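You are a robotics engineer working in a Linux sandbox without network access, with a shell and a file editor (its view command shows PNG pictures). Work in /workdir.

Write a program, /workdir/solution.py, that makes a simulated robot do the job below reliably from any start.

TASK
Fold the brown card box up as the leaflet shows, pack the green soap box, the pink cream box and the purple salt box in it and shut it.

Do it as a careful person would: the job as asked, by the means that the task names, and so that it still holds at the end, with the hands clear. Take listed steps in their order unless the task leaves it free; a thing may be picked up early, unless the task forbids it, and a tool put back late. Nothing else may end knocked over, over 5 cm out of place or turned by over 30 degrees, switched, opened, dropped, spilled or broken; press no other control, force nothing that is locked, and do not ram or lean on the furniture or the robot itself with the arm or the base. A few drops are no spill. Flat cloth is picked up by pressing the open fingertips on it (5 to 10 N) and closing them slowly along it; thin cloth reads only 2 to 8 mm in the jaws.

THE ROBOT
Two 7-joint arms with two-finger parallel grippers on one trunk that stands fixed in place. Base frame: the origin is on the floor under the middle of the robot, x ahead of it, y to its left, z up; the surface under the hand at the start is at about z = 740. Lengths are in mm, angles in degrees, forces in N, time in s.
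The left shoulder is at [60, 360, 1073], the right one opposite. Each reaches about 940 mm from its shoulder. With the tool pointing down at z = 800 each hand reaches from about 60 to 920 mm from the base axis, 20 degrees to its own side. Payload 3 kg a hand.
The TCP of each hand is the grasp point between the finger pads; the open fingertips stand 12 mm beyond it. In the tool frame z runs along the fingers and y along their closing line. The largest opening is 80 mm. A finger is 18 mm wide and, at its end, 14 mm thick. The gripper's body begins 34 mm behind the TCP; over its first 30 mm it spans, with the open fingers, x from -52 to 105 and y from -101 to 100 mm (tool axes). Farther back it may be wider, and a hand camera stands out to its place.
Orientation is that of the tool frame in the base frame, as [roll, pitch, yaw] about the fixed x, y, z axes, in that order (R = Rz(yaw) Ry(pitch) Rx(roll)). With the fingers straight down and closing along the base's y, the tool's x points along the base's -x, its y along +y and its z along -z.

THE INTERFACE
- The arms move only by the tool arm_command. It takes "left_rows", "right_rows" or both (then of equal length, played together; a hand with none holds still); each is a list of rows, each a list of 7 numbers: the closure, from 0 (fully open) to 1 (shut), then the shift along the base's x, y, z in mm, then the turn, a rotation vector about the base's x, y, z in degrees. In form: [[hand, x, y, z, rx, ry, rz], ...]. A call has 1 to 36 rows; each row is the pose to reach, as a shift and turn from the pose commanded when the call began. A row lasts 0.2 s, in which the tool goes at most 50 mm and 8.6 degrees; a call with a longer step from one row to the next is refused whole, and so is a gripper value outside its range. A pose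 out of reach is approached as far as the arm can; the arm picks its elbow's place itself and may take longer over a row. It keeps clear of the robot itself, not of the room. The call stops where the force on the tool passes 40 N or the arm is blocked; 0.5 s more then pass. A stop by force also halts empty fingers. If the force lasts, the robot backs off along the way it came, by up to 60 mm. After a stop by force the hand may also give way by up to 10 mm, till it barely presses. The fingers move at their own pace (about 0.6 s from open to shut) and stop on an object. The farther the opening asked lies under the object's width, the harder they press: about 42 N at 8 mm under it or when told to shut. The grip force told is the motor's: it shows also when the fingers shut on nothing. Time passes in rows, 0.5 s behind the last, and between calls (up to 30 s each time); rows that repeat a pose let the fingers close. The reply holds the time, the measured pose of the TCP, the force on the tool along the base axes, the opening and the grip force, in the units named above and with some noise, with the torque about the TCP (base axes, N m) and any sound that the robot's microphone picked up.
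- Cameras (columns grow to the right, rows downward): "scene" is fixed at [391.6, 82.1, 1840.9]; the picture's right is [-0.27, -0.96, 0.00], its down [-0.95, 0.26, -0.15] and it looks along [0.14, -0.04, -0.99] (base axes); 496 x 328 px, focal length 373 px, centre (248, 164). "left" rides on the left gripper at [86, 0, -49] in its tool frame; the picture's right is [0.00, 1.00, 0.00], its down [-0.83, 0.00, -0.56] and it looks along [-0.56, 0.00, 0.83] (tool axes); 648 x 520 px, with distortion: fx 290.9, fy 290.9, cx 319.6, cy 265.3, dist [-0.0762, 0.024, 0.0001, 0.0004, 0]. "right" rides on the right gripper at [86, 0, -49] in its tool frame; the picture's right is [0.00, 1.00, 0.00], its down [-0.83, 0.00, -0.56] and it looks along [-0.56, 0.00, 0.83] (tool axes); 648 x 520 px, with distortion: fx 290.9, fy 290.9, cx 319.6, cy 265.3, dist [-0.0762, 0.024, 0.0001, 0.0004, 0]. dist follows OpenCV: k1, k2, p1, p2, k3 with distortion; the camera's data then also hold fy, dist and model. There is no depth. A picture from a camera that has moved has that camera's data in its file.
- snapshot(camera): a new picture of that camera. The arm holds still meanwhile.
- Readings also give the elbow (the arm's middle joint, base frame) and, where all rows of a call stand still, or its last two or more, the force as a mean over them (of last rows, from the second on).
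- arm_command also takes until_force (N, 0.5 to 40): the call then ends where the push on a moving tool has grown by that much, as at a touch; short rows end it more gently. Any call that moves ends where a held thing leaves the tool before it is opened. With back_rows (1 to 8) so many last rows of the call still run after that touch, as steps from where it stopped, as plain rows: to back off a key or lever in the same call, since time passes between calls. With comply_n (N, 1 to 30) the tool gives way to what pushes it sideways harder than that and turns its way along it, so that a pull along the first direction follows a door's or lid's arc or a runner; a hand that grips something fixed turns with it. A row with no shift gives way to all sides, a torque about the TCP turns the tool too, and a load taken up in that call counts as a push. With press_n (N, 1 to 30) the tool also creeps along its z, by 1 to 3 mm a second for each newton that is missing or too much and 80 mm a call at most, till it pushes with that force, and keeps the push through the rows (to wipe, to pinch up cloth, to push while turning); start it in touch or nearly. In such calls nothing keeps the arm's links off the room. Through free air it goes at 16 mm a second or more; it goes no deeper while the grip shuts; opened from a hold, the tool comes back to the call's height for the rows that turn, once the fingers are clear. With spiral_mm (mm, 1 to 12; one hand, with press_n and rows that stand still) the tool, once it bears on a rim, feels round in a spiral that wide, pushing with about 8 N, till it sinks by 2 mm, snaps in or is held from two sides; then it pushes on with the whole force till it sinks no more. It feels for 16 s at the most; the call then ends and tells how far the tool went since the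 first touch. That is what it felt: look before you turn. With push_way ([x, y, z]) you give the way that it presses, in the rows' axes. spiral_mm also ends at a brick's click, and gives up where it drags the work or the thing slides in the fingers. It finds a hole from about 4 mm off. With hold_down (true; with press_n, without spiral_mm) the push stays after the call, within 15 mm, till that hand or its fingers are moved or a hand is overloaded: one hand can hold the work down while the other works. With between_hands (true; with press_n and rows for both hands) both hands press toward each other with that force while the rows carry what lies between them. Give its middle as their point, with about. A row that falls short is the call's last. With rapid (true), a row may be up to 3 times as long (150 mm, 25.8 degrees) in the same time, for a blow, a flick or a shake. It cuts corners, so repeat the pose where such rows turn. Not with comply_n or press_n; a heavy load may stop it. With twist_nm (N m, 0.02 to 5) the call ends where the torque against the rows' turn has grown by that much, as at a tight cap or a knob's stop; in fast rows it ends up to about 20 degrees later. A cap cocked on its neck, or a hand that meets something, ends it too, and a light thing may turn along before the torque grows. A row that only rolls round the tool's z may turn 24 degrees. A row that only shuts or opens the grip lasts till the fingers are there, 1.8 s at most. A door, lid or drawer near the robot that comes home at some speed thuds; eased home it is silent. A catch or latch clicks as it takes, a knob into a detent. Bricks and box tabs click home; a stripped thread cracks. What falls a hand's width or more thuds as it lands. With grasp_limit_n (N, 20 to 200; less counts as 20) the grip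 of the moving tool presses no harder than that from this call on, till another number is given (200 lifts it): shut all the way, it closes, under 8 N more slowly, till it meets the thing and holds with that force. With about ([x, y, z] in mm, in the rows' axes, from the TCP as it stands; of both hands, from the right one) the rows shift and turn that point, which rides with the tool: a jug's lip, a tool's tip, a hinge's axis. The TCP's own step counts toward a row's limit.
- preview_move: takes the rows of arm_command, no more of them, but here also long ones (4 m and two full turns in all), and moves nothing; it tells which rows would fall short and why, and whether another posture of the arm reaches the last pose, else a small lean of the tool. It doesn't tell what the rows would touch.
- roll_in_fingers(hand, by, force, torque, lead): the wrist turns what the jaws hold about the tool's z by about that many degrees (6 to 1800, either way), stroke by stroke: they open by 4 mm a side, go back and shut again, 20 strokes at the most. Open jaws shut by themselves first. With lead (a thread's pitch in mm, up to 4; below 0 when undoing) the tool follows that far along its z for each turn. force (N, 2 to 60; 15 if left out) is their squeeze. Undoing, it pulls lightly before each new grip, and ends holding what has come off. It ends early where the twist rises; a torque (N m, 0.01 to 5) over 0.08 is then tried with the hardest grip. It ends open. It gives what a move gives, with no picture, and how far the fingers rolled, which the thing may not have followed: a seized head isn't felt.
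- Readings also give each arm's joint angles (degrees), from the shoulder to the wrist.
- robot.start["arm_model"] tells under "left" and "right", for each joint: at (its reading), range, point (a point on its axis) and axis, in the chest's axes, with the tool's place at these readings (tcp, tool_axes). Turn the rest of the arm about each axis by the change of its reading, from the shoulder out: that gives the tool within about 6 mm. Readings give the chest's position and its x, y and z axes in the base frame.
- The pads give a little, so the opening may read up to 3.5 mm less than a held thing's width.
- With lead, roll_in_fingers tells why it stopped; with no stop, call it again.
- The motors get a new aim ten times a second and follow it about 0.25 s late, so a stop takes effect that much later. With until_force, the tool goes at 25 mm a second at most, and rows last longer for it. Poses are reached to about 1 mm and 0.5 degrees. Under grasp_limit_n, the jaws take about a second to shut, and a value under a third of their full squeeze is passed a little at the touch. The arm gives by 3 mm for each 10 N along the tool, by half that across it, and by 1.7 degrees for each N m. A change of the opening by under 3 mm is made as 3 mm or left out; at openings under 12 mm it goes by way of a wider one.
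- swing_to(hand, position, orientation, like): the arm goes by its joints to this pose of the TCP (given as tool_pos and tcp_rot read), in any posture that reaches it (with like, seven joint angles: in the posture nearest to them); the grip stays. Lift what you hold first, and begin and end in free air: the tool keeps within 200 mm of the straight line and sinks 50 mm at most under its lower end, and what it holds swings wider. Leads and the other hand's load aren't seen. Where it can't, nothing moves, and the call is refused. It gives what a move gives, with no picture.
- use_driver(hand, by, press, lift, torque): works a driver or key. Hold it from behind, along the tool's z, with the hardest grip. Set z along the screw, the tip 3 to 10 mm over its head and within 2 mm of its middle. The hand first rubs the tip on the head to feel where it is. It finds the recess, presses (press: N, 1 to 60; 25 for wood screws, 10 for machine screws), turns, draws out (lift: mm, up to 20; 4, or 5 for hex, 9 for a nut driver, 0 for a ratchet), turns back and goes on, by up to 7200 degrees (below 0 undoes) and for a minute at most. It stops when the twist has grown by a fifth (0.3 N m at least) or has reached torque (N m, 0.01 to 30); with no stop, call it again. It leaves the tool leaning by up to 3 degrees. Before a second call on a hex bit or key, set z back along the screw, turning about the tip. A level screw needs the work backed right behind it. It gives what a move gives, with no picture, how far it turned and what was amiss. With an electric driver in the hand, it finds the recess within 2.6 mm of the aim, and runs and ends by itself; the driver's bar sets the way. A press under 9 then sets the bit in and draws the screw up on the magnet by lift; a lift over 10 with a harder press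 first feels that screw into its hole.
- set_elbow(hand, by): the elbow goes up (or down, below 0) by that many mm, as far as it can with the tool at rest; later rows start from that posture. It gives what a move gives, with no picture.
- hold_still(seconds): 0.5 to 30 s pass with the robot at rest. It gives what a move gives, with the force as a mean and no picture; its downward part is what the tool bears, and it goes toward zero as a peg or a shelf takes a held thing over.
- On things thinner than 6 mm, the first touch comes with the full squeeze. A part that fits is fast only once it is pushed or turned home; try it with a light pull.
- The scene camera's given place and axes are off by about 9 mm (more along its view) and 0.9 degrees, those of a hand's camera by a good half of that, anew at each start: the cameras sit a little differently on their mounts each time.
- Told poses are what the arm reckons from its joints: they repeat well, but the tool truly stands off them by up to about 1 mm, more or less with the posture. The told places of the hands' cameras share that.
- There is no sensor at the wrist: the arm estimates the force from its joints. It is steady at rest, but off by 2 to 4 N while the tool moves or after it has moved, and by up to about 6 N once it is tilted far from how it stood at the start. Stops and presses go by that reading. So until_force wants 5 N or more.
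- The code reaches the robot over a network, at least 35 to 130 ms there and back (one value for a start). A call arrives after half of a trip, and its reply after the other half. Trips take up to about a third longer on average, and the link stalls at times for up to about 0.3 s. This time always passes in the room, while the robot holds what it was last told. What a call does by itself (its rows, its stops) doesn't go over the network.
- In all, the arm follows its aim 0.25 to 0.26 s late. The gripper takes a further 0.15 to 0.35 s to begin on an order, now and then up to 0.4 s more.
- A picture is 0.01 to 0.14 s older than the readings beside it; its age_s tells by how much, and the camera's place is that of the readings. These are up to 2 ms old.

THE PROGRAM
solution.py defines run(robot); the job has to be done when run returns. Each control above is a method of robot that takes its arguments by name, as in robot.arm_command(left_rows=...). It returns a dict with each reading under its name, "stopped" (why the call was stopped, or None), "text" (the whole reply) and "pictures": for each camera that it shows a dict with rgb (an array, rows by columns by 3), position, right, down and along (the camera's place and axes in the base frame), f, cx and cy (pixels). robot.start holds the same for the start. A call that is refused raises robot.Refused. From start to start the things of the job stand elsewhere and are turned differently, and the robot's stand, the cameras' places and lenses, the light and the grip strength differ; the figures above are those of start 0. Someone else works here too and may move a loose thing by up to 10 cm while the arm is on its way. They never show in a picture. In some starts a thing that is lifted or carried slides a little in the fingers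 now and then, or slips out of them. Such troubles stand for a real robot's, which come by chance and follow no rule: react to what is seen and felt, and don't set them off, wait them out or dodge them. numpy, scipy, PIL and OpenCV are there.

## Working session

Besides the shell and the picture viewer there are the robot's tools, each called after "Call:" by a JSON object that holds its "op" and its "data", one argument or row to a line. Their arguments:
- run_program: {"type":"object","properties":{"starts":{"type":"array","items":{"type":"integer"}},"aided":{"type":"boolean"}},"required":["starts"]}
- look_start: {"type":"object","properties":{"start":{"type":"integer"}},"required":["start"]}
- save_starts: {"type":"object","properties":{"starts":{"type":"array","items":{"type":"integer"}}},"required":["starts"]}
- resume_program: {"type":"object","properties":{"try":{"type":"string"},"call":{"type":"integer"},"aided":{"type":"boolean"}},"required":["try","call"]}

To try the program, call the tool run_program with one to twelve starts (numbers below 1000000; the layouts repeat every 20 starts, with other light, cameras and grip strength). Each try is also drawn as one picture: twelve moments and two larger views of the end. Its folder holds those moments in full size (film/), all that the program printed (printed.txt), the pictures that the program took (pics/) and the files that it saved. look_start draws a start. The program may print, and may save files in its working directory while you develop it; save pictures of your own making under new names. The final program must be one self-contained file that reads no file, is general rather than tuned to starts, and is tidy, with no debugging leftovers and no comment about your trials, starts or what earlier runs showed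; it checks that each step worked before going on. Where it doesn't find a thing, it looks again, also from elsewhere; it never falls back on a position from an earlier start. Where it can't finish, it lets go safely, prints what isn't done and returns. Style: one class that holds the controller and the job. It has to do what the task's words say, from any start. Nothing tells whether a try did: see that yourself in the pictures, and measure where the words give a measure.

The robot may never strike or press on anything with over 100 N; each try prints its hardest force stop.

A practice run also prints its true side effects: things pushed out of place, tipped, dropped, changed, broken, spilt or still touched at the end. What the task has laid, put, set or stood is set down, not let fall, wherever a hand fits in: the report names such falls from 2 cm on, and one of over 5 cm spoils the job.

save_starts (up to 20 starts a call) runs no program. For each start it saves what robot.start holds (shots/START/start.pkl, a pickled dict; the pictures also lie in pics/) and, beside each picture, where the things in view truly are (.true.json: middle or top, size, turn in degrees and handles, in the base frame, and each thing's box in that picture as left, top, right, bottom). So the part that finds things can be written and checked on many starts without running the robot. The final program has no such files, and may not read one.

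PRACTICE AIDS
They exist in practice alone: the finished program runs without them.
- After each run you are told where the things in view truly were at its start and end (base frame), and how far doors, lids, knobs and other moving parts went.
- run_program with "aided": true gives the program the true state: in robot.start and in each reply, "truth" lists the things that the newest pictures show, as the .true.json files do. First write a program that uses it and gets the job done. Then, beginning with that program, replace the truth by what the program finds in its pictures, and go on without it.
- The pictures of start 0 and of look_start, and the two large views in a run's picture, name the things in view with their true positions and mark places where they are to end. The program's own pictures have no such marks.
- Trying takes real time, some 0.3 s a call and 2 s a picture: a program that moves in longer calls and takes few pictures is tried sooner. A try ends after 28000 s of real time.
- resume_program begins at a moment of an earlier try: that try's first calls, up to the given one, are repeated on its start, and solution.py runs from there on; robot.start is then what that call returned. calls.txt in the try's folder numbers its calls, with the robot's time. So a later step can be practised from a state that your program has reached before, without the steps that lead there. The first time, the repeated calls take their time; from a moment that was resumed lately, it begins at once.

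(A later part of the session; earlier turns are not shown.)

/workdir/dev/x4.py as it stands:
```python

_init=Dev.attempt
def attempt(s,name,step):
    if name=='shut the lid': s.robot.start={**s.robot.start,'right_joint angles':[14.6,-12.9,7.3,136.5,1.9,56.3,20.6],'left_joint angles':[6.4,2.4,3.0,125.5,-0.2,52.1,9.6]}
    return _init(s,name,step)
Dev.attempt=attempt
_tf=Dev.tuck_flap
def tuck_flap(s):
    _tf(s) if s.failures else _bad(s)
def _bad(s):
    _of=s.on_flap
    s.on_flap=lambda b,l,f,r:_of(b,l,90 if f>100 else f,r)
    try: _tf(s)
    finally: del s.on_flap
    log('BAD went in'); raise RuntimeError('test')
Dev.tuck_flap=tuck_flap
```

Call:
{"op": "resume_program", "data": {
  "try": "056_start79",
  "call": 311,
  "aided": true
}}

```text
start 79: the program ran to its end; ended at 615 s after 63 calls; force stops 0; side effects: none; picture: runs/059_start79/film.png
truly, at the start (base frame, mm): brown card box middle [452.0, 136.0, 741.0], turned -2.0 degrees; green soap box middle [511.0, -344.0, 751.0], turned 150.0 degrees; brown card box inside top [453.0, 138.0, 743.0], turned -2.0 degrees; pink cream box middle [416.0, -308.0, 751.0], turned 109.0 degrees; purple salt box middle [530.0, -171.0, 751.0], turned -20.0 degrees; brown card box right side middle [568.0, 131.0, 741.0], turned to -0.0 degrees (shut 90.0, open 0.0); brown card box right back ear middle [573.0, 249.0, 741.0], turned to 0.0 degrees (shut 90.0, open 0.0); brown card box back wall middle [458.0, 257.0, 741.0], turned to -0.0 degrees (shut 90.0, open 0.0); leaflet middle [791.0, 249.0, 873.0], turned -110.0 degrees; brown card box right front ear middle [563.0, 14.0, 741.0], turned to -0.0 degrees (shut 90.0, open 0.0); brown card box front wall middle [447.0,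 15.0, 741.0], turned to -0.0 degrees (shut 90.0, open 0.0); brown card box right lid wing middle [567.0, 371.0, 741.0], turned to 0.0 degrees (shut 90.0, open 0.0); brown card box left side middle [337.0, 141.0, 741.0], turned to -0.0 degrees (shut 90.0, open 0.0); brown card box wall top middle [446.0, -17.0, 741.0], turned to -0.0 degrees (shut 90.0, open 0.0); brown card box lid middle [462.0, 372.0, 741.0], turned to 0.0 degrees (shut 90.0, open 0.0); brown card box left back ear middle [342.0, 258.0, 741.0], turned to 0.0 degrees (shut 90.0, open 0.0)
truly, at the end (base frame, mm): brown card box middle [434.0, -102.0, 741.0], turned 6.0 degrees; green soap box middle [401.0, -84.0, 754.0], turned 96.0 degrees; brown card box inside top [434.0, -101.0, 743.0], turned 6.0 degrees; pink cream box middle [447.0, -144.0, 754.0], turned 7.0 degrees; purple salt box middle [466.0, -72.0, 754.0], turned 6.0 degrees; brown card box wall top middle [444.0, -190.0, 800.0], turned to 87.6 degrees (shut 90.0, open 0.0); brown card box front wall middle [444.0, -194.0, 771.0], turned to 89.5 degrees (shut 90.0, open 0.0); brown card box inner wall middle [443.0, -187.0, 771.0], turned to 91.7 degrees (shut 90.0, open 0.0); brown card box left front ear middle [387.0, -197.0, 771.0], turned to 89.6 degrees (shut 90.0, open 0.0); brown card box lid middle [420.0, 23.0, 871.0], turned to 45.7 degrees (shut 90.0, open 0.0); brown card box lid flap middle [423.0, -3.0, 968.0], turned to 59.9 degrees (shut 90.0, open 0.0); brown card box right lid wing middle [501.0, 9.0, 873.0], turned to 98.7 degrees (shut 90.0, open 0.0); brown card box left lid wing middle [345.0, -8.0, 873.0], turned to 99.7 degrees (shut 90.0, open 0.0); brown card box right side middle [520.0, -93.0, 771.0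], turned to 90.0 degrees (shut 90.0, open 0.0); brown card box left side middle [348.0, -112.0, 771.0], turned to 89.9 degrees (shut 90.0, open 0.0); brown card box back wall middle [422.0, 8.0, 763.0], turned to 47.2 degrees (shut 90.0, open 0.0)
truly, parts that move: brown card box right side turns from 90 (shut) to 0 (open) degrees: -0 at the start, -0 to 90 on the way, 90 at the end; brown card box right back ear turns from 90 (shut) to 0 (open) degrees: 0 at the start, 0 to 90 on the way, 89.3 at the end; brown card box back wall turns from 90 (shut) to 0 (open) degrees: -0 at the start, -0.1 to 90.1 on the way, 47.2 at the end; brown card box right front ear turns from 90 (shut) to 0 (open) degrees: -0 at the start, -0 to -0 on the way, -0 at the end; brown card box front wall turns from 90 (shut) to 0 (open) degrees: -0 at the start, -0 to 89.5 on the way, 89.5 at the end; brown card box right lid wing turns from 90 (shut) to 0 (open) degrees: 0 at the start, 0 to 98.9 on the way, 98.7 at the end; brown card box left side turns from 90 (shut) to 0 (open) degrees: -0 at the start, -0 to 89.9 on the way, 89.9 at the end; brown card box wall top turns from 90 (shut) to 0 (open) degrees: -0 at the start, -0 to 87.6 on the way, 87.6 at the end
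Trouble trying to shut the lid: test.
Trouble trying to shut the lid: the crease stands at only 51 degrees.
Trouble trying to shut the lid: the crease stands at only 50 degrees.
Trouble trying to shut the lid: the crease stands at only 51 degrees.
dev stop
```

```bash
cd /workdir; cd runs; grep -v -e snap -e lift_off 059_start79/log.txt | sed -E 's/ (green|pink|purple|leaflet)@[-0-9,]*//g' | cut -c1-170 | sed -n '11,36p'
```

```text
324 [523] swing_lid:1110 R 0.1,-125.4,108.8 F-1,-0,3 g79.6 brown@437,-120,741,6,0 flap=80 lid=57 back=90 
325 [525] shut_lid:1148 L 0.2,240.1,169.7 F-1,-2,-1 g79.6 flap=77 lid=59 
   LOCATE moved 3.7 438.7,-121.2,6.4 err 1.6,-1.1,0.2 back 87/88 lid 60/59 0.2s
327 [528] tuck_flap:1121 L 0.5,81.2,72.1 F-2,-1,-2 g79.6 back=87 flap=75 lid=61 
328 [529] tuck_flap:1122 L 0.9,64.9,71.5 F-2,0,-1 g80.0 back=90 lid=57 flap=79 
329 [531] lower:1119 L 0.1,62.5,69.4 F-2,-1,-1 g79.6 R -0.2,-129.4,86.7 F-2,-1,3 g79.4 brown@435,-121,741,6,0 lid=64 flap=85 
330 [532] lower:1119 L 0.4,61.6,67.6 F-0,1,0 g79.6 R -0.2,-129.2,78.6 F-1,-0,3 g79.4 lid=67 flap=88 
331 [534] lower:1119 L 0.6,57.9,59.5 F-2,2,-2 g79.8 R -0.1,-134.1,49.1 F-3,-2,5 g79.2 flap=55 back=88 lid=86 
BAD went in
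   TROUBLE test
336 [541] untwist:228 R -75.2,-323.2,218.5 F-1,1,2 g79.6 
337 [544] untwist:230 
338 [546] shut_lid:1140 R -0.5,-199.7,290.2 F-1,-0,1 g79.6 
339 [550] hover:639 L 0.7,199.8,169.7 F-3,-2,-2 g79.6 R 0.2,-199.5,170.5 F-2,2,3 g79.6 lid=47 back=49 
   LOCATE moved 21.4 435.4,-100.0,6.4 err 1.6,2.2,0.2 back 51/49 lid 46/47 0.4s
342 [554] shut_lid:1144 L 19.4,480.9,217.9 F-2,-0,-0 g79.6 
343 [558] swing_lid:1106 R -0.5,40.0,242.0 F-0,2,3 g79.6 
344 [563] swing_lid:1110 R -0.1,-124.4,108.6 F-2,3,2 g79.6 back=47 
345 [565] shut_lid:1148 L 1.4,239.1,169.3 F-2,-1,-1 g79.6 
   LOCATE moved 1.7 434.5,-98.7,6.2 err 0.9,3.6,0.0 back 51/47 lid 44/46 0.2s
   TROUBLE the crease stands at only 51 degrees
351 [573] shut_lid:1140 R -0.0,-199.5,290.7 F-2,3,2 g79.6 
352 [575] hover:639 L 0.4,199.7,169.4 F-2,0,-1 g79.6 R -0.1,-199.3,170.4 F-3,2,2 g79.6 
   LOCATE moved 1.6 435.6,-99.6,6.5 err 1.9,2.5,0.3 back 50/47 lid 45/46 0.4s
355 [578] shut_lid:1144 L 18.9,481.0,217.7 F-0,-2,-1 g79.6 
356 [583] swing_lid:1106 R 0.1,51.7,244.1 F-0,2,3 g79.6 
```

```bash
cd /workdir; ls; wc -l src/*
```

```text
dev
pics
runs
shots
solution.py
src
start0
tools
view
  134 src/a_head.py
  106 src/b_motion.py
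  252 src/c_vision.py
  114 src/d_room.py
  631 src/e_job.py
 1237 total
```

```bash
cd /workdir; cat src/a_head.py src/b_motion.py
```

```text
"""Fold a card mailer box from its flat blank, pack three cartons in it and shut it.

Box frame: the origin is on the table under the middle of the base, Y points to the lid, X to the
side that is farther from the robot, z up. A hand's attitude is (heading, tilt, roll): heading is
the direction of its camera side, tilt leans the wrist to that side and roll along the closing
line. Lengths are in mm, angles in degrees, forces in N.
"""
import re
from contextlib import suppress
from functools import partial
from types import SimpleNamespace

import cv2
import numpy as np
from scipy.optimize import least_squares
from scipy.spatial import ConvexHull
from scipy.spatial.transform import Rotation

LEFT, RIGHT = "left", "right"
NEAR, FAR = -1, 1
CARD = 3.0
TIP = 12.0  # from the TCP to the fingertips
OPEN = 80.0
HOLDING_FORCE, PEELING_FORCE = 19.0, 26.0


def vec(*values):
    return np.array(values, float)


def sin(angle):
    return np.sin(np.radians(angle))


def cos(angle):
    return np.cos(np.radians(angle))


def spin(angle):
    return Rotation.from_euler("z", angle, degrees=True)


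def attitude(angles):
    return Rotation.from_euler("xyz", (angles[2] + 180, angles[1], angles[0]), degrees=True)


def both_halves(half):
    return half + [(-x, y) for x, y in reversed(half)]


# The blank, parents first. Each panel: parent, a point on its crease, the axis it folds about, outline.
PANELS = {
    "base": (None, (0, 0), (1, 0), both_halves([(86.5, -91.5), (86.5, 91.5)])),
    "front": ("base", (0, -91.5), (-1, 0), both_halves([(86.5, -149.5), (86.5, -91.5)])),
    "top": ("front", (0, -149.5), (-1, 0), both_halves([(84, -156.3), (85, -149.5)])),
    "inner": ("top", (0, -156.3), (-1, 0),
              both_halves([(29, -213.5), (31, -216.5), (65, -216.5), (67, -213.5), (81.5, -213.5), (84, -156.3)])),
    "back": ("base", (0, 91.5), (1, 0), both_halves([(86.5, 91.5), (86.5, 149.7)])),
    "lid": ("back", (0, 149.7), (1, 0), both_halves([(83, 149.7), (83, 323)])),
    "flap": ("lid", (0, 323), (1, 0), both_halves([(77.3, 323), (66.5, 371.7)])),
}
SIDE = [(86.5, -88), (145, -88), (145, 88), (86.5, 88)]
FRONT_EAR = [(88, -88), (143.3, -88), (143.3, -128), (133.5, -149), (88, -149)]
BACK_EAR = [(88, 88), (143.3, 88), (143.3, 127), (133.5, 147.6), (88, 147.6)]
WING = [(81.7, 154), (98, 161.3), (112, 174.7), (122, 189), (132.5, 212), (132.5, 297), (81.7, 316)]
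for s in (NEAR, FAR):
    PANELS["side", s] = "base", (s * 86.5, 0), (0, -s), [(s * x, y) for x, y in SIDE]
    PANELS["front ear", s] = ("side", s), (0, -88), (-1, 0), [(s * x, y) for x, y in FRONT_EAR]
    PANELS["back ear", s] = ("side", s), (0, 88), (1, 0), [(s * x, y) for x, y in BACK_EAR]
    PANELS["wing", s] = "lid", (s * 81.7, 0), (0, -s), [(s * x, y) for x, y in WING]

# Pixel classes, told apart by their colour against the table's.
OTHER, TABLE, BROWN, GREEN, PINK, PURPLE = range(6)

# Top-down maps of the table: corner, cells along x and y, cell size.
MAP_CORNER, MAP_SHAPE, CELL = vec(150, -620), (230, 360), 4.0

# Cartons in packing order: name, size, place in the box and the hand's heading there.
CARTONS = {
    GREEN: ("green soap box", (75, 48, 22), (-33, 31), 270),
    PINK: ("pink cream box", (95, 30, 22), (8, -38), 180),
    PURPLE: ("purple salt box", (70, 45, 22), (36, 31), 180),
}
LOOKOUTS = (380, -170), (560, -330), (520, -40)
LEAFLET_WIDTH, LEAFLET_LEAN = 420, 27

SHOULDERS = {LEFT: vec(60, 360, 1073), RIGHT: vec(60, -360, 1073)}
# A hand's outermost points, from its fingertips in the tool frame: fingers, palm ends, camera, back.
HAND = vec((0, 20, 0), (0, -20, 0), (0, 101, -46), (0, -101, -46), (105, 0, -60), (-52, 0, -60))
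UPRIGHT, HOLD_BASE, HOLD_LID = (180, 0, 0), (180, -8, 0), (270, 4, 0)
# Where a hand stands to look at the box: fingertips and attitude.
FRONT_VIEW = (-30, -165, 150), (270, 0, 0), 0, OPEN
BACK_VIEW = (0, 190, 150), (90, 0, 0), 0, OPEN
SIDE_VIEW = (0, 250, 240), (90, -10, 0), 0, OPEN
LID_VIEW = (0, 340, 150), (90, 5, 0), 0, OPEN


def station(hands, supported, yaws, best):
    """What a stage needs of the box's place: the hands' outermost poses, points on the table, a range of yaw."""
    return SimpleNamespace(hands=hands, supported=vec(*supported), yaws=yaws, best=vec(*best))


UNDER_BASE = [(-45, -90, 0), (-45, 90, 0), (90, -90, 0)]
WALL_STATION = station(
    [(LEFT, (0, 85, 0), HOLD_BASE), (RIGHT, (0, -232, 0), UPRIGHT), (RIGHT, (164, -76, 0), (270, 10, 0)),
     (RIGHT, (163, -123, 26), (270, 12, -20)), (RIGHT, (-163, -123, 26), (270, 12, 20))],
    [(-95, -90, 0), (-95, 130, 0), (-30, -235, 0)], (-15, 15), (500, 130, 0))
EAR_STATIONS = {s: station(
    [(RIGHT, (0, -86, 15), UPRIGHT), (LEFT, (s * 128, 98, 36), (90, 6, 0)), (LEFT, (s * 86, 135, 36), (90, 6, 0))],
    UNDER_BASE, (-30, -5), (500, 115, -20)) for s in (NEAR, FAR)}
TIPPING_STATION = station(
    [(LEFT, (0, -86, 15), UPRIGHT), (LEFT, (0, 14, 159), (180, 0, 60)), (LEFT, (0, 106, 182), (180, 0, 90)),
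     (RIGHT, (36, 31, 120), UPRIGHT)], UNDER_BASE + [(-60, 300, 0)], (-20, 10), (500, 100, 0))
WING_STATION = station(
    [(RIGHT, (0, -86, 15), UPRIGHT), (RIGHT, (0, 163, 0), HOLD_LID), (LEFT, (-152, 288, 0), (90, 21, 0))],
    UNDER_BASE + [(-135, 288, 0)], (-25, -15), (520, -20, -20))
LID_STATION = station(
    [(RIGHT, (0, -86, 15), UPRIGHT), (RIGHT, (0, 163, 0), HOLD_LID), (RIGHT, (0, 324, 33), UPRIGHT),
     (LEFT, (152, 288, 0), (90, 21, 0)), (LEFT, (0, 390, 0), UPRIGHT), (LEFT, (0, 70, 45), (180, 0, 42))],
    UNDER_BASE + [(-60, 370, 0)], (-15, 5), (545, -130, 0))


class BoxPacker:
    """Finds the blank and the cartons, and folds, packs and shuts the box with both arms."""

    def __init__(self, robot):
        self.robot, self.reading = robot, robot.start
        self.aim = {LEFT: vec(0, 0, 0, 110, 0, 0, OPEN), RIGHT: vec(0, 0, 0, 250, 0, 0, OPEN)}
        self.aim = {hand: self.measured(hand) for hand in self.aim}
        self.cast, self.mounts = {}, {camera: np.zeros(6) for camera in (LEFT, RIGHT, "scene")}
        self.rim_points = {name: self.along_outline(panel[3]) for name, panel in PANELS.items()}
        self.table, self.table_edges, self.leaflet, self.cartons = 740.0, None, None, {}
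        self.box, self.folds = vec(520, 120, 0), dict.fromkeys(PANELS, 0.0)
        self.hold, self.bending, self.clicks, self.failures = None, [], 0, 0

    # ------------------------------------------------------------------ motion
    # A waypoint is the TCP's place, the attitude and the opening; an opening of NaN keeps the last one.

    def measured(self, hand):
        roll, tilt, heading = self.reading[hand + "_tcp_rot"]
        heading += 360 * round((self.aim[hand][3] - heading) / 360)
        return vec(*self.reading[hand + "_tool_pos"], heading, tilt, roll % 360 - 180, self.aim[hand][6])

    def at(self, point, angles, finger=0, gap=np.nan):
        """Waypoint with the fingertips on a box-frame point; finger picks a spot along the closing line."""
        angles = vec(*angles) + (self.box[2], 0, 0)
        return vec(*self.world(vec(*point)) - attitude(angles).apply((0, finger, TIP)), *angles, gap)

    def tip(self, waypoint, finger=0):
        return self.local(waypoint[:3] + attitude(waypoint[3:6]).apply((0, finger, TIP)))

    def shifted(self, hand, shift=(0, 0, 0), gap=np.nan):
        return vec(*self.aim[hand][:3] + spin(self.box[2]).apply(shift), *self.aim[hand][3:6], gap)

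    def opening(self, hand):
        return self.reading[hand + "_finger_gap"]

    def rows_through(self, ways, step, turn):
        """Cut the hands' ways into rows that they play together."""
        rows = {hand: [self.aim[hand]] for hand in ways}
        for index in range(max(map(len, ways.values()))):
            legs = {hand: np.nan_to_num(way[min(index, len(way) - 1)] - rows[hand][-1]) for hand, way in ways.items()}
            length = max(max(np.linalg.norm(leg[:3]) / step, np.linalg.norm(leg[3:6]) / turn) for leg in legs.values())
            count = int(length - 1e-6) + 1
            for hand, leg in legs.items():
                start = rows[hand][-1]
                rows[hand] += [start + leg * vec(*[(k + 1) / count] * 6, 1) for k in range(count)]
        return {hand: np.array(rows[hand][1:]) for hand in ways}

    def command(self, hand, row):
        turn = attitude(row[3:6]) * attitude(self.aim[hand][3:6]).inv()
        return vec(np.clip(1 - row[6] / OPEN, 0, 1), *(row - self.aim[hand])[:3], *turn.as_rotvec(degrees=True)).tolist()

    def move(self, left=(), right=(), step=40, turn=7, carrying=False, roughly=False, **options):
        """Lead the hands through their waypoints. Tells whether a touch that was asked for ended the move.

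        Card that leaves the fingers matters only when carrying, and falling short does not when going roughly.
        """
        rows = self.rows_through({hand: way for hand, way in ((LEFT, left), (RIGHT, right)) if len(way)}, step, turn)
        while all(map(len, rows.values())):
            turned = np.max([np.abs(rows[hand][:36, 3:6] - self.aim[hand][3:6]).sum(1) for hand in rows], 0)
            count = int(np.cumprod(turned < 150).sum())
            self.reading = self.robot.arm_command(
                **{hand + "_rows": [self.command(hand, row) for row in rows[hand][:count]] for hand in rows}, **options)
            stopped, text = self.reading["stopped"], self.reading["text"]
            self.clicks += text.partition("heard:")[2].partition("\n")[0].count("click")
            if stopped and (row := re.search(r"in row (\d+)", text)):
                count = max(int(row[1]) - 1, 1)
            for hand in rows:
                self.aim[hand], rows[hand] = rows[hand][count - 1], rows[hand][count:]
            if stopped:
                self.aim = {hand: self.measured(hand) for hand in self.aim}
                if "until_force" in options and "as much as was asked" in text:
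                    return True
                if carrying or "left the tool" not in text:
                    raise RuntimeError(f"a move was cut short ({stopped})")
                rows = self.rows_through(rows, step, turn)
            elif "out of reach" in text and self.resync(rows):
                if not roughly:
                    raise RuntimeError("a pose was out of reach")
                break
        return False

    def resync(self, hands):
        """Take the measured pose as the aim of each hand that stands well off its aim; tells whether one did."""
        astray = [hand for hand in hands if np.linalg.norm((self.measured(hand) - self.aim[hand])[:6]) > 5]
        self.aim.update({hand: self.measured(hand) for hand in astray})
        return bool(astray)

    def go(self, hand, *way, **options):
        return self.move(**{hand: way}, **options)

    def wait(self, seconds):
        self.reading = self.robot.hold_still(seconds=seconds)

    def grip(self, hand, gap, rows=4, **options):
        self.go(hand, *[self.shifted(hand, gap=gap)] * rows, **options)

    def risen(self, hand, height):
        return self.shifted(hand, (0, 0, max(0, height - self.tip(self.aim[hand])[2])))

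    def untwist(self, hand):
        """Swing an arm whose shoulder or wrist has flipped over back, away from the box; tells whether it did."""
        joints, usual = self.reading[hand + "_joint angles"], list(self.robot.start[hand + "_joint angles"])
        if abs(joints[0]) < 100 and (abs(joints[4]) < 90 or joints[5] > 0):
            return False
        spot = self.parked(hand)[-1]
        self.go(hand, *self.parked(hand), roughly=True)
        with suppress(self.robot.Refused):
            self.reading = self.robot.swing_to(
                hand=hand, position=spot[:3].tolist(), like=usual,
                orientation=attitude(spot[3:6]).as_euler("xyz", degrees=True).tolist())
        self.aim[hand] = self.measured(hand)
        return True

    def parked(self, hand):
        """The way up and aside to where a hand is clear of the other's work."""
        side = 1 if hand == LEFT else -1
        aside = max(380, side * self.box[1] + 330)
        return [self.risen(hand, 130), vec(400, side * aside, self.table + 230, 180 - 50 * side, 0, 0, np.nan)]
```

```bash
cd /workdir; cat src/e_job.py | head -420
```

```text
    # ------------------------------------------------------------------ holding and moving the box

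    def holds(self, hand, part):
        return self.hold is not None and (self.hold.hand, self.hold.part) == (hand, part)

    def attach(self, hand, part):
        pose = self.measured(hand)
        self.hold = SimpleNamespace(hand=hand, part=part, point=self.tip(pose), heading=pose[3] - self.box[2])

    def track(self):
        """Follow the box by the hand that holds it."""
        pose = self.measured(self.hold.hand)
        self.box[2] = pose[3] - self.hold.heading
        self.box[:2] += spin(self.box[2]).apply(self.tip(pose) - self.hold.point)[:2]

    def lift_off(self, hand):
        """Open the hand if it holds the box, and lift it clear."""
        if self.hold and self.hold.hand == hand:
            self.hold = None
            self.grip(hand, max(self.aim[hand][6], 32), rows=3)
        self.go(hand, self.shifted(hand, (0, 0, 25)), step=12, roughly=True)
        self.go(hand, self.risen(hand, 130), roughly=True)
        self.resync([hand])

    def let_go(self):
        if self.hold:
            self.lift_off(self.hold.hand)

    def hover(self, spots, creases=()):
        """Bring hands to their spots above the box and look, until the box stays where it was aimed at."""
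        for _ in range(5):
            self.move(**{hand: [self.risen(hand, 130), self.at(*spot)] for hand, spot in spots.items()}, roughly=True)
            self.resync(spots)
            if not any(map(self.untwist, spots)) and self.locate(*spots, creases=creases) < 25:
                return
        raise RuntimeError("the box keeps moving")

    def inspect(self, hand, spot):
        """Look at the held box from a spot above it, which measures the creases that are being bent."""
        self.track()
        self.go(hand, self.at(*spot), roughly=True)
        if self.untwist(hand):
            self.go(hand, self.at(*spot), roughly=True)
        moved = self.locate(hand)
        self.attach(self.hold.hand, self.hold.part)
        return moved

    def expect(self, crease, least):
        if self.folds[crease] < least:
            raise RuntimeError(f"the crease stands at only {self.folds[crease]:.0f} degrees")

    def bear_down(self, hand, part, point, angles):
        """Hold a panel by putting the fingertips on it at a point and pressing."""
        self.go(hand, self.at((*point, 9), angles), step=25)
        if not self.go(hand, self.at((*point, -3), angles), step=3, until_force=7):
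            raise RuntimeError("no card was felt under the fingers")
        self.press(hand, HOLDING_FORCE)
        self.attach(hand, part)

    def press(self, hand, force, brace=(0, 0)):
        """Bring a hand's downward push to this force, braced against a shove; a pressing arm strays outward."""
        inward = (self.local(SHOULDERS[hand]) - self.tip(self.aim[hand]))[:2]
        for share in (1, 0):
            depth = (force - self.reading[hand + "_ft_force"][2]) / 2.6
            if share or abs(depth) > 1:
                shift = share * vec(*brace) + 0.25 * depth * inward / np.linalg.norm(inward)
                self.go(hand, self.shifted(hand, (*shift, -depth)), step=4)

    def hold_base(self):
        if self.holds(LEFT, "base"):
            return
        self.let_go()
        self.hover({LEFT: ((0, 85, 130), HOLD_BASE, 0, OPEN), RIGHT: FRONT_VIEW}, self.wall_creases())
        self.bear_down(LEFT, "base", (0, 85), HOLD_BASE)
        if self.inspect(RIGHT, FRONT_VIEW) > 12:
            raise RuntimeError("the blank has been moved")

    def wall_creases(self):
        return [name for name in (("side", NEAR), ("side", FAR), "front") if self.folds[name]]

    def pinch(self, hand, part):
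        """Take hold of the rolled front wall or of a raised side; the other hand keeps aside."""
        if self.holds(hand, part):
            return
        self.let_go()
        other = LEFT if hand == RIGHT else RIGHT
        self.go(other, *self.parked(other))
        depth = 28 if self.folds["back"] else 18  # packed cartons lie behind the front wall
        (x, y, z), angles = ((0, -88, depth), UPRIGHT) if part == "front" else ((88 * part[1], -30, 24), (270, 0, 0))
        self.hover({hand: ((x, y, 140), angles, 0, 40)}, ["back"] if self.folds["back"] else ())
        self.go(hand, self.at((x, y, 72), angles), self.at((x, y, z), angles), step=25)
        self.grip(hand, 0, rows=5)
        self.attach(hand, part)
        if part == "front":
            self.hold.point[1] = -88.2
            self.track()
            self.check_pinch()

    def check_pinch(self):
        if not 7 < self.opening(self.hold.hand) < 13:
            raise RuntimeError("the front wall is not between the fingers")

    def held_at(self, lift, tipped=0):
        """The holding hand's waypoint for the box lifted, and tipped about the foot of its back wall."""
        foot = vec(0, 92, 0)
        point = foot + Rotation.from_euler("x", -tipped, degrees=True).apply(self.hold.point - foot)
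        return self.at(point + (0, 0, lift), (self.hold.heading, 0, tipped))

    def slide_to(self, box):
        """Slide the pinched box over the table."""
        self.go(self.hold.hand, self.held_at(0))
        self.box = box.copy()
        try:
            self.go(self.hold.hand, self.held_at(0), step=20, turn=4, carrying=True)
        finally:
            self.track()

    def bring_to(self, station, hand, part):
        """Take the box to where a stage's work can be done, if it is not there."""
        if self.plan(station) is not None:
            self.pinch(hand, part)
            if (box := self.plan(station)) is not None:
                self.slide_to(box)

    # ------------------------------------------------------------------ folding

    @staticmethod
    def facing(angles, outward):
        """Which way along the closing line lies the finger that faces a panel's edge."""
        return np.sign(attitude(angles).apply((0, -1, 0))[:2] @ outward)

    def peel(self, hand, crease, outward, width, angles, dip, arc, away):
        """Lift a flat panel by the friction of a finger's side on its edge, and draw the finger away from it."""
        facing = self.facing(angles, outward)

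        def spot(out, z):
            return self.at((*crease + out * outward, z), (*angles[:2], 1.5 * facing), 14 * facing, gap=0)

        self.track()
        self.go(hand, spot(width + 5, 85), spot(width + 3, 20))
        sole = 9 * sin(angles[1])
        for beside in (3, 7):
            self.go(hand, spot(width + beside, sole + 6), step=20)
            self.go(hand, spot(width + beside, sole - 3), step=1.5, until_force=5)
            if self.tip(self.aim[hand], 14 * facing)[2] < sole + 2.2:
                break
        self.go(hand, self.shifted(hand, (0, 0, 0.4)))
        self.press(self.hold.hand, PEELING_FORCE, outward)
        level = self.tip(self.aim[hand], 14 * facing)[2]
        self.track()
        way = [spot(width, level), spot(width - 7, level - dip)]
        more = min(self.failures, 2) + 2 * (outward[0] < 0)
        way += [spot((width - 7 - more * min(a / 15, 1)) * cos(a), level + width * sin(a) - 0.1 * a) for a in arc]
        self.go(hand, *way, step=10)
        self.go(hand, spot(*away), step=22)
        self.press(self.hold.hand, HOLDING_FORCE, -outward)
        self.track()

    def fold_up(self, hand, panel, crease, outward, width, angles, tilt, dip, last):
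        """Get behind a panel, peeling it up if it lies flat, and bend it to the last angle, from which it springs back."""
        crease, outward, start = vec(*crease), vec(*outward), min(self.folds[panel], 90)
        finger = 14 * self.facing(angles, outward)

        def spot(out, z):
            return self.at((*crease + out * outward, z), (angles[0], tilt, 0), finger, gap=0)

        def behind(a):
            if a <= 90:
                return spot((width - 4.5) * cos(a) + 1.5 * sin(a), width * sin(a) - 11)
            return spot((width - 10) * cos(a) + 1.5 * sin(a), 1.5 + (width - 10) * sin(a) - 1.5 * cos(a))

        if start < 30:
            self.peel(hand, crease, outward, width, angles, dip, (0.1, 3, 8, 15, 25, 35, 45, 55), (width + 5, 36))
            self.go(hand, spot(width + 5, 4 + 6 * sin(tilt)), spot(width - 5, 5 + 6 * sin(tilt)), step=15)
        else:
            self.go(hand, *[spot(width * cos(start) + 14, z) for z in (95, width * sin(start) - 11)], step=25)
        arc = [a for a in (24, 32, 40, 50, 62, 75, 90, 105, 120, 135) if start - 10 < a < last] + [last]
        self.go(hand, *[behind(a) for a in arc if a <= 120], step=12)
        self.go(hand, *[behind(a) for a in arc if a >= min(last, 135)], step=4)
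        for _ in range(2):  # the arm gives way to a stiff crease
            self.wait(1.5)
            short = self.measured(hand)[2] - behind(last)[2] - 1.5
            self.go(hand, self.shifted(hand, (0, 0, -np.clip(0.8 * short, 0, 4))), step=2)
        self.wait(2)
        self.go(hand, *[behind(a) for a in arc[::-1] if a >= 75], spot(width / 2, 50), spot(width / 2, 85), step=25)

    def raise_side(self, side):
        self.hold_base()
        self.bending = [("side", side), ("front ear", side), ("back ear", side)]
        if self.folds["side", side] < 89:
            self.fold_up(RIGHT, ("side", side), (86.5 * side, -72), (side, 0), 58.5, (270, 8 * (side == NEAR), 0), 10,
                         1 if side == FAR else -0.5, 160 + self.failures)
            self.folds.update({("side", side): 90, ("front ear", side): -30, ("back ear", side): -30})
            self.inspect(RIGHT, FRONT_VIEW)
        if self.folds["side", side] < 30:
            self.folds["front ear", side] = self.folds["back ear", side] = 0
        self.expect(("side", side), 88.5 - self.failures)

    def place_blank(self, side):
        self.bring_to(WALL_STATION, RIGHT, ("side", side))
        self.hold_base()
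        if self.slack(self.box[None], WALL_STATION)[0] < -15:
            raise RuntimeError("the blank is not where there is room to fold it")

    def fold_front_ear(self, side):
        """Swing the ear in with one finger, then straddle the side so that it stays upright while the ear is creased."""
        self.hold_base()
        self.bending = [("front ear", side), ("side", side)]
        self.track()
        swing = [(136, -123, 95), (136, -123, 26)]
        swing += [(88 - 46 * sin(a), -97 - 46 * cos(a), 26) for a in (-30, -10, 10, 30, 50, 65, 80)]
        way = [self.at((side * x, y, z), (270, 12, -20 * side), 29 * side, gap=30) for x, y, z in swing]
        self.go(RIGHT, *way[:2], step=25)
        self.go(RIGHT, *way[2:])

        def astride(*points):
            return [self.at((side * x, y, z), (270, tilt, 0), -15 * side) for x, y, z, tilt in points]

        self.go(RIGHT, *astride((98, -101, 28, 8), (98, -91, 29, 10), (89, -85, 30, 14), (88, -50, 31, 20)), step=20)
        self.wait(1.5)
        self.go(RIGHT, *astride((88.5, -88, 30, 16), (93, -106, 34, 12), (98, -115, 90, 8)), step=14)
        self.folds["front ear", side] = 82
        self.inspect(RIGHT, FRONT_VIEW)
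        self.expect(("front ear", side), 50)

    def lift_front(self):
        """Crease the front wall a little, so that a finger can push it up."""
        self.hold_base()
        self.bending = ["front"]
        for _ in range(3):
            self.go(RIGHT, self.at((0, -222, 120), UPRIGHT, 14, gap=0))
            self.peel(RIGHT, vec(0, -91.5), vec(0, -1), 122, UPRIGHT, 0, (2, 5, 10, 17, 25, 33, 42, 52, 62), (94, 115))
            self.folds["front"] = 14
            self.inspect(RIGHT, ((0, -215, 140), UPRIGHT))
            if self.folds["front"] > 13.5:
                return
        self.expect("front", 11)

    def at_front(self, y, z, lean, finger=0, gap=np.nan):
        """The right hand's waypoint on the middle of the front wall, with the wrist leaning away from the box."""
        return self.at((0, y, z), (180, 0, -lean), finger, gap)

    def roll_front(self):
        """Stand the front wall up and roll the inner wall over the ears."""
        spot = self.at_front

        def rolling(front, curl, out):
            top = vec(-91.5 - 58 * cos(front), 1.5 + 58 * sin(front))
            top += 6.8 * vec(-cos(front + 0.6 * curl), sin(front + 0.6 * curl))
            slope = front + curl
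            off = 1.5 + 7 * abs(sin(slope - 145))
            return spot(*top + out * vec(-cos(slope), sin(slope)) - off * vec(sin(slope), cos(slope)), 35, 28)

        self.go(RIGHT, spot(-222, 140, 0, 14, 0), spot(-222, 70, 0, 14), spot(-220, 7, 0, 14), step=30)
        self.go(RIGHT, spot(-209, 8, 0, 14), spot(-205, 24, 0, 14), spot(-198, 40, 3, 14), spot(-187, 55, 8, 14), step=20)
        self.go(RIGHT, spot(-161, 77, 15, 34, 40), spot(-137, 85, 25, 34), step=10)
        self.go(RIGHT, spot(-115, 78, 30, 34), spot(-97, 69, 30, 34), spot(-92, 69, 30, 34), step=15)
        self.folds["front"] = 55
        self.wait(2)
        self.track()
        self.go(RIGHT, spot(-115, 72, 30, 34), spot(-138, 98, 35, 34, 42), step=15)
        self.go(RIGHT, rolling(66, 12, 41), rolling(73, 22, 41), rolling(78, 35, 40), rolling(78, 50, 39),
                rolling(79, 62, 38), spot(-60, 80, 35, 28), step=12)
        self.go(RIGHT, spot(-59, 66, 35, 28), step=6)

    def tucking(self, curl, out, lean):
        """Waypoint with one pad on the upright front wall and the other on the inner wall, curled that far."""
        pad = vec(-91.5, 59.5) + 6.8 * vec(sin(0.55 * curl), cos(0.55 * curl))
        pad += out * vec(sin(curl), cos(curl)) + 1.5 * vec(-cos(curl), sin(curl))
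        gap = (pad[0] + 93.5) / cos(lean)
        return self.at_front(*pad - gap / 2 * vec(cos(lean), sin(lean)), lean, 0, gap)

    def tuck_inner_wall(self, curl):
        """Close the fingers round the front wall, so that the inner wall swings down behind it."""
        stages = (105, 27, 30), (115, 28, 22), (125, 29, 15), (135, 29, 8), (145, 30, 0), (155, 30, 0), (165, 30, 0)
        self.track()
        self.hold = None
        self.go(LEFT, self.at((0, 85, 14), HOLD_BASE), self.at((0, 230, 130), HOLD_BASE))
        self.resync([LEFT])
        self.go(RIGHT, *[self.tucking(*stage) for stage in stages if stage[0] >= curl],
                *[self.at_front(-88, 29, 0, 0, 6)] * 4, step=8)
        if not 8 < self.opening(RIGHT) < 26:
            raise RuntimeError("the inner wall did not go down")

    def lock_tabs(self):
        """Squeeze the inner wall against the front wall and push its two tabs into their slots with the palm."""
        def astride(z, gap, rows=1, y=-86):
            return [self.at_front(y, z, 0, 0, gap)] * rows

        self.go(RIGHT, *astride(37, 20, 3, y=-83), *astride(37, 30, 3, y=-79), step=8)
        self.go(RIGHT, *astride(19, 30, y=-79), step=8)
        self.go(RIGHT, *astride(19, 0, 6))
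        for stroke in range(12):  # the tabs scrape over the base, a little farther with each squeeze
            if self.opening(RIGHT) > 11.5:
                self.go(RIGHT, *astride(19, self.opening(RIGHT) + 1, 3))
                self.go(RIGHT, *astride(19 + stroke % 3, 0, 4))
        for gap, z in ((7, 8), (10.5, 6), (6, 4), (9.5, 3), (7, 2)):
            if self.clicks < 2:
                self.go(RIGHT, *astride(17, 15, 2), *astride(17, gap, 5), *astride(z, gap, 2), step=4.5)
                self.go(RIGHT, *astride(z, 15, 3), *astride(3, 15, 2), step=3)
        if self.clicks < 2:
            raise RuntimeError("the tabs did not click home")
        self.go(RIGHT, *astride(17, 15), *astride(17, 0, 4))

    def fold_front(self):
        """Make the double front wall; one that has been rolled before is only pushed upright again."""
        self.hold_base()
        self.bending = ["front", "top"]
        self.track()
        rolled = self.folds["inner"] > 0
        try:
            if rolled:
                self.go(RIGHT, *[self.at_front(-175, z, 40, -40, OPEN) for z in (120, 35)], step=25)
                self.go(RIGHT, self.at_front(-94, 40, 40, -40), *[self.tucking(130, 29, 40)] * 4, step=10)
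            else:
                self.roll_front()
            self.folds.update(front=52, top=50, inner=58)
            self.tuck_inner_wall(135 if rolled else 105)
            self.lock_tabs()
        except RuntimeError:
            self.grip(RIGHT, OPEN)
            raise
        self.folds.update({"front": 90, "top": 90, "inner": 90, ("front ear", NEAR): 90, ("front ear", FAR): 90,
                           ("side", NEAR): 90, ("side", FAR): 90})
        self.attach(RIGHT, "front")
        self.hold.point[1] = -88.2
        self.track()
        self.check_pinch()

    def fold_back_ear(self, side):
        def around(a, z=36):
            off = 16 * abs(cos(a)) + 10 * abs(sin(a))
            point = (side * (86.5 - 40 * sin(a) + off * cos(a)), 89 + 40 * cos(a) + off * sin(a), z)
            return self.at(point, (90, 6, 0), gap=0)

        self.pinch(RIGHT, "front")
        self.bring_to(EAR_STATIONS[side], RIGHT, "front")
        self.go(RIGHT, self.held_at(-9), step=5)
        self.bending = [("back ear", side)]
        self.inspect(LEFT, BACK_VIEW)
        self.go(LEFT, around(-55, 100), *map(around, (-55, -35, -15, 5, 30, 55, 80, 105, 130, 145, 158)), step=30)
        self.wait(2.5)
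        self.go(LEFT, around(130), around(105), around(80), around(70, 100), step=30)
        self.folds["back ear", side] = 92
        self.inspect(LEFT, BACK_VIEW)
        self.expect(("back ear", side), 50)

    def fold_back_wall(self):
        """Tip the tray onto its back wall, which lies on the table, and stand it down again."""
        self.pinch(LEFT, "front")
        self.bring_to(TIPPING_STATION, LEFT, "front")
        self.folds["back"] = 30
        try:
            self.go(LEFT, *[self.held_at(1, angle) for angle in range(0, 91, 5)], step=25, turn=5.1, carrying=True)
            self.wait(4)
        finally:
            tipped = self.aim[LEFT][5]
            self.go(LEFT, *[self.held_at(1, angle) for angle in (*np.arange(tipped, 0, -5), 0)], step=25, turn=5.1)
        self.let_go()
        self.hover({LEFT: SIDE_VIEW}, ["back"])
        self.expect("back", 12)

    # ------------------------------------------------------------------ packing

    def over_carton(self, kind, z, gap=np.nan):
        """Waypoint across the carton with the fingertips z above its underside."""
        carton, heading = self.cartons[kind], np.clip(CARTONS[kind][3] + self.box[2], 200, 280)
        return vec(*carton.place + (0, 0, z + TIP), carton.yaw + 180 * round((heading - carton.yaw) / 180), 0, 0, gap)

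    def seek(self, kind):
        """Stand the right hand above the carton, where it has just been seen; a poor sight is tried from aside."""
        lookouts = [vec(x, y, self.table + 290, 180, -15, 0, OPEN) for x, y in LOOKOUTS]
        aside = 0
        for _ in range(10):
            known = self.cartons.get(kind)
            if known:
                spot = self.over_carton(kind, 110, known.size[1] + 20)
                spot[:3] += spin(spot[3]).apply((0, aside, 0))
                self.go(RIGHT, self.risen(RIGHT, 110), spot)
                del self.cartons[kind]
            elif lookouts:
                self.go(RIGHT, self.risen(RIGHT, 130), lookouts.pop(0))
            else:
                break
            self.resync([RIGHT])
            seen = self.find_carton(self.look(RIGHT), kind)
            if seen:
                self.cartons[kind] = seen
                moved = np.linalg.norm(seen.place - known.place) if known else np.inf
                if moved < 25 and seen.misfit < 1.5 or aside and moved < 5:
                    return seen
                aside = 0 if moved >= 25 else -35 if aside > 0 else 35
        raise RuntimeError("it cannot be found")

    def is_packed(self, kind):
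        carton, slot = self.cartons[kind], CARTONS[kind][2]
        corners = spin(carton.yaw).apply((np.indices((2, 2, 1)).reshape(3, -1).T - 0.5) * carton.size) + carton.place
        near_slot = np.linalg.norm(self.local(carton.place)[:2] - slot) < 8
        return near_slot and np.abs(self.local(corners)[:, :2] - (0, 2)).max() < 75

    def pack(self, kind):
        for margin in (20, 12, 8, 8):
            carton = self.seek(kind)
            if self.is_packed(kind):
                return
            depth, gap = carton.size[2] - 9, carton.size[1] + margin
            self.go(RIGHT, self.over_carton(kind, 90, gap), self.over_carton(kind, depth + 25), step=30)
            if self.go(RIGHT, self.over_carton(kind, depth), step=5, until_force=12):
                continue
            self.grip(RIGHT, 0, rows=6, grasp_limit_n=20)
            if abs(self.opening(RIGHT) - carton.size[1]) < 5:
                self.put_in(kind, depth)
            else:
                self.grip(RIGHT, carton.size[1] + 12, grasp_limit_n=200)
        if not (self.seek(kind) and self.is_packed(kind)):
            raise RuntimeError("it does not lie in its place in the box")

    def put_in(self, kind, depth):
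        """Carry the gripped carton to its place and set it down; if that fails, set it back where it was."""
```

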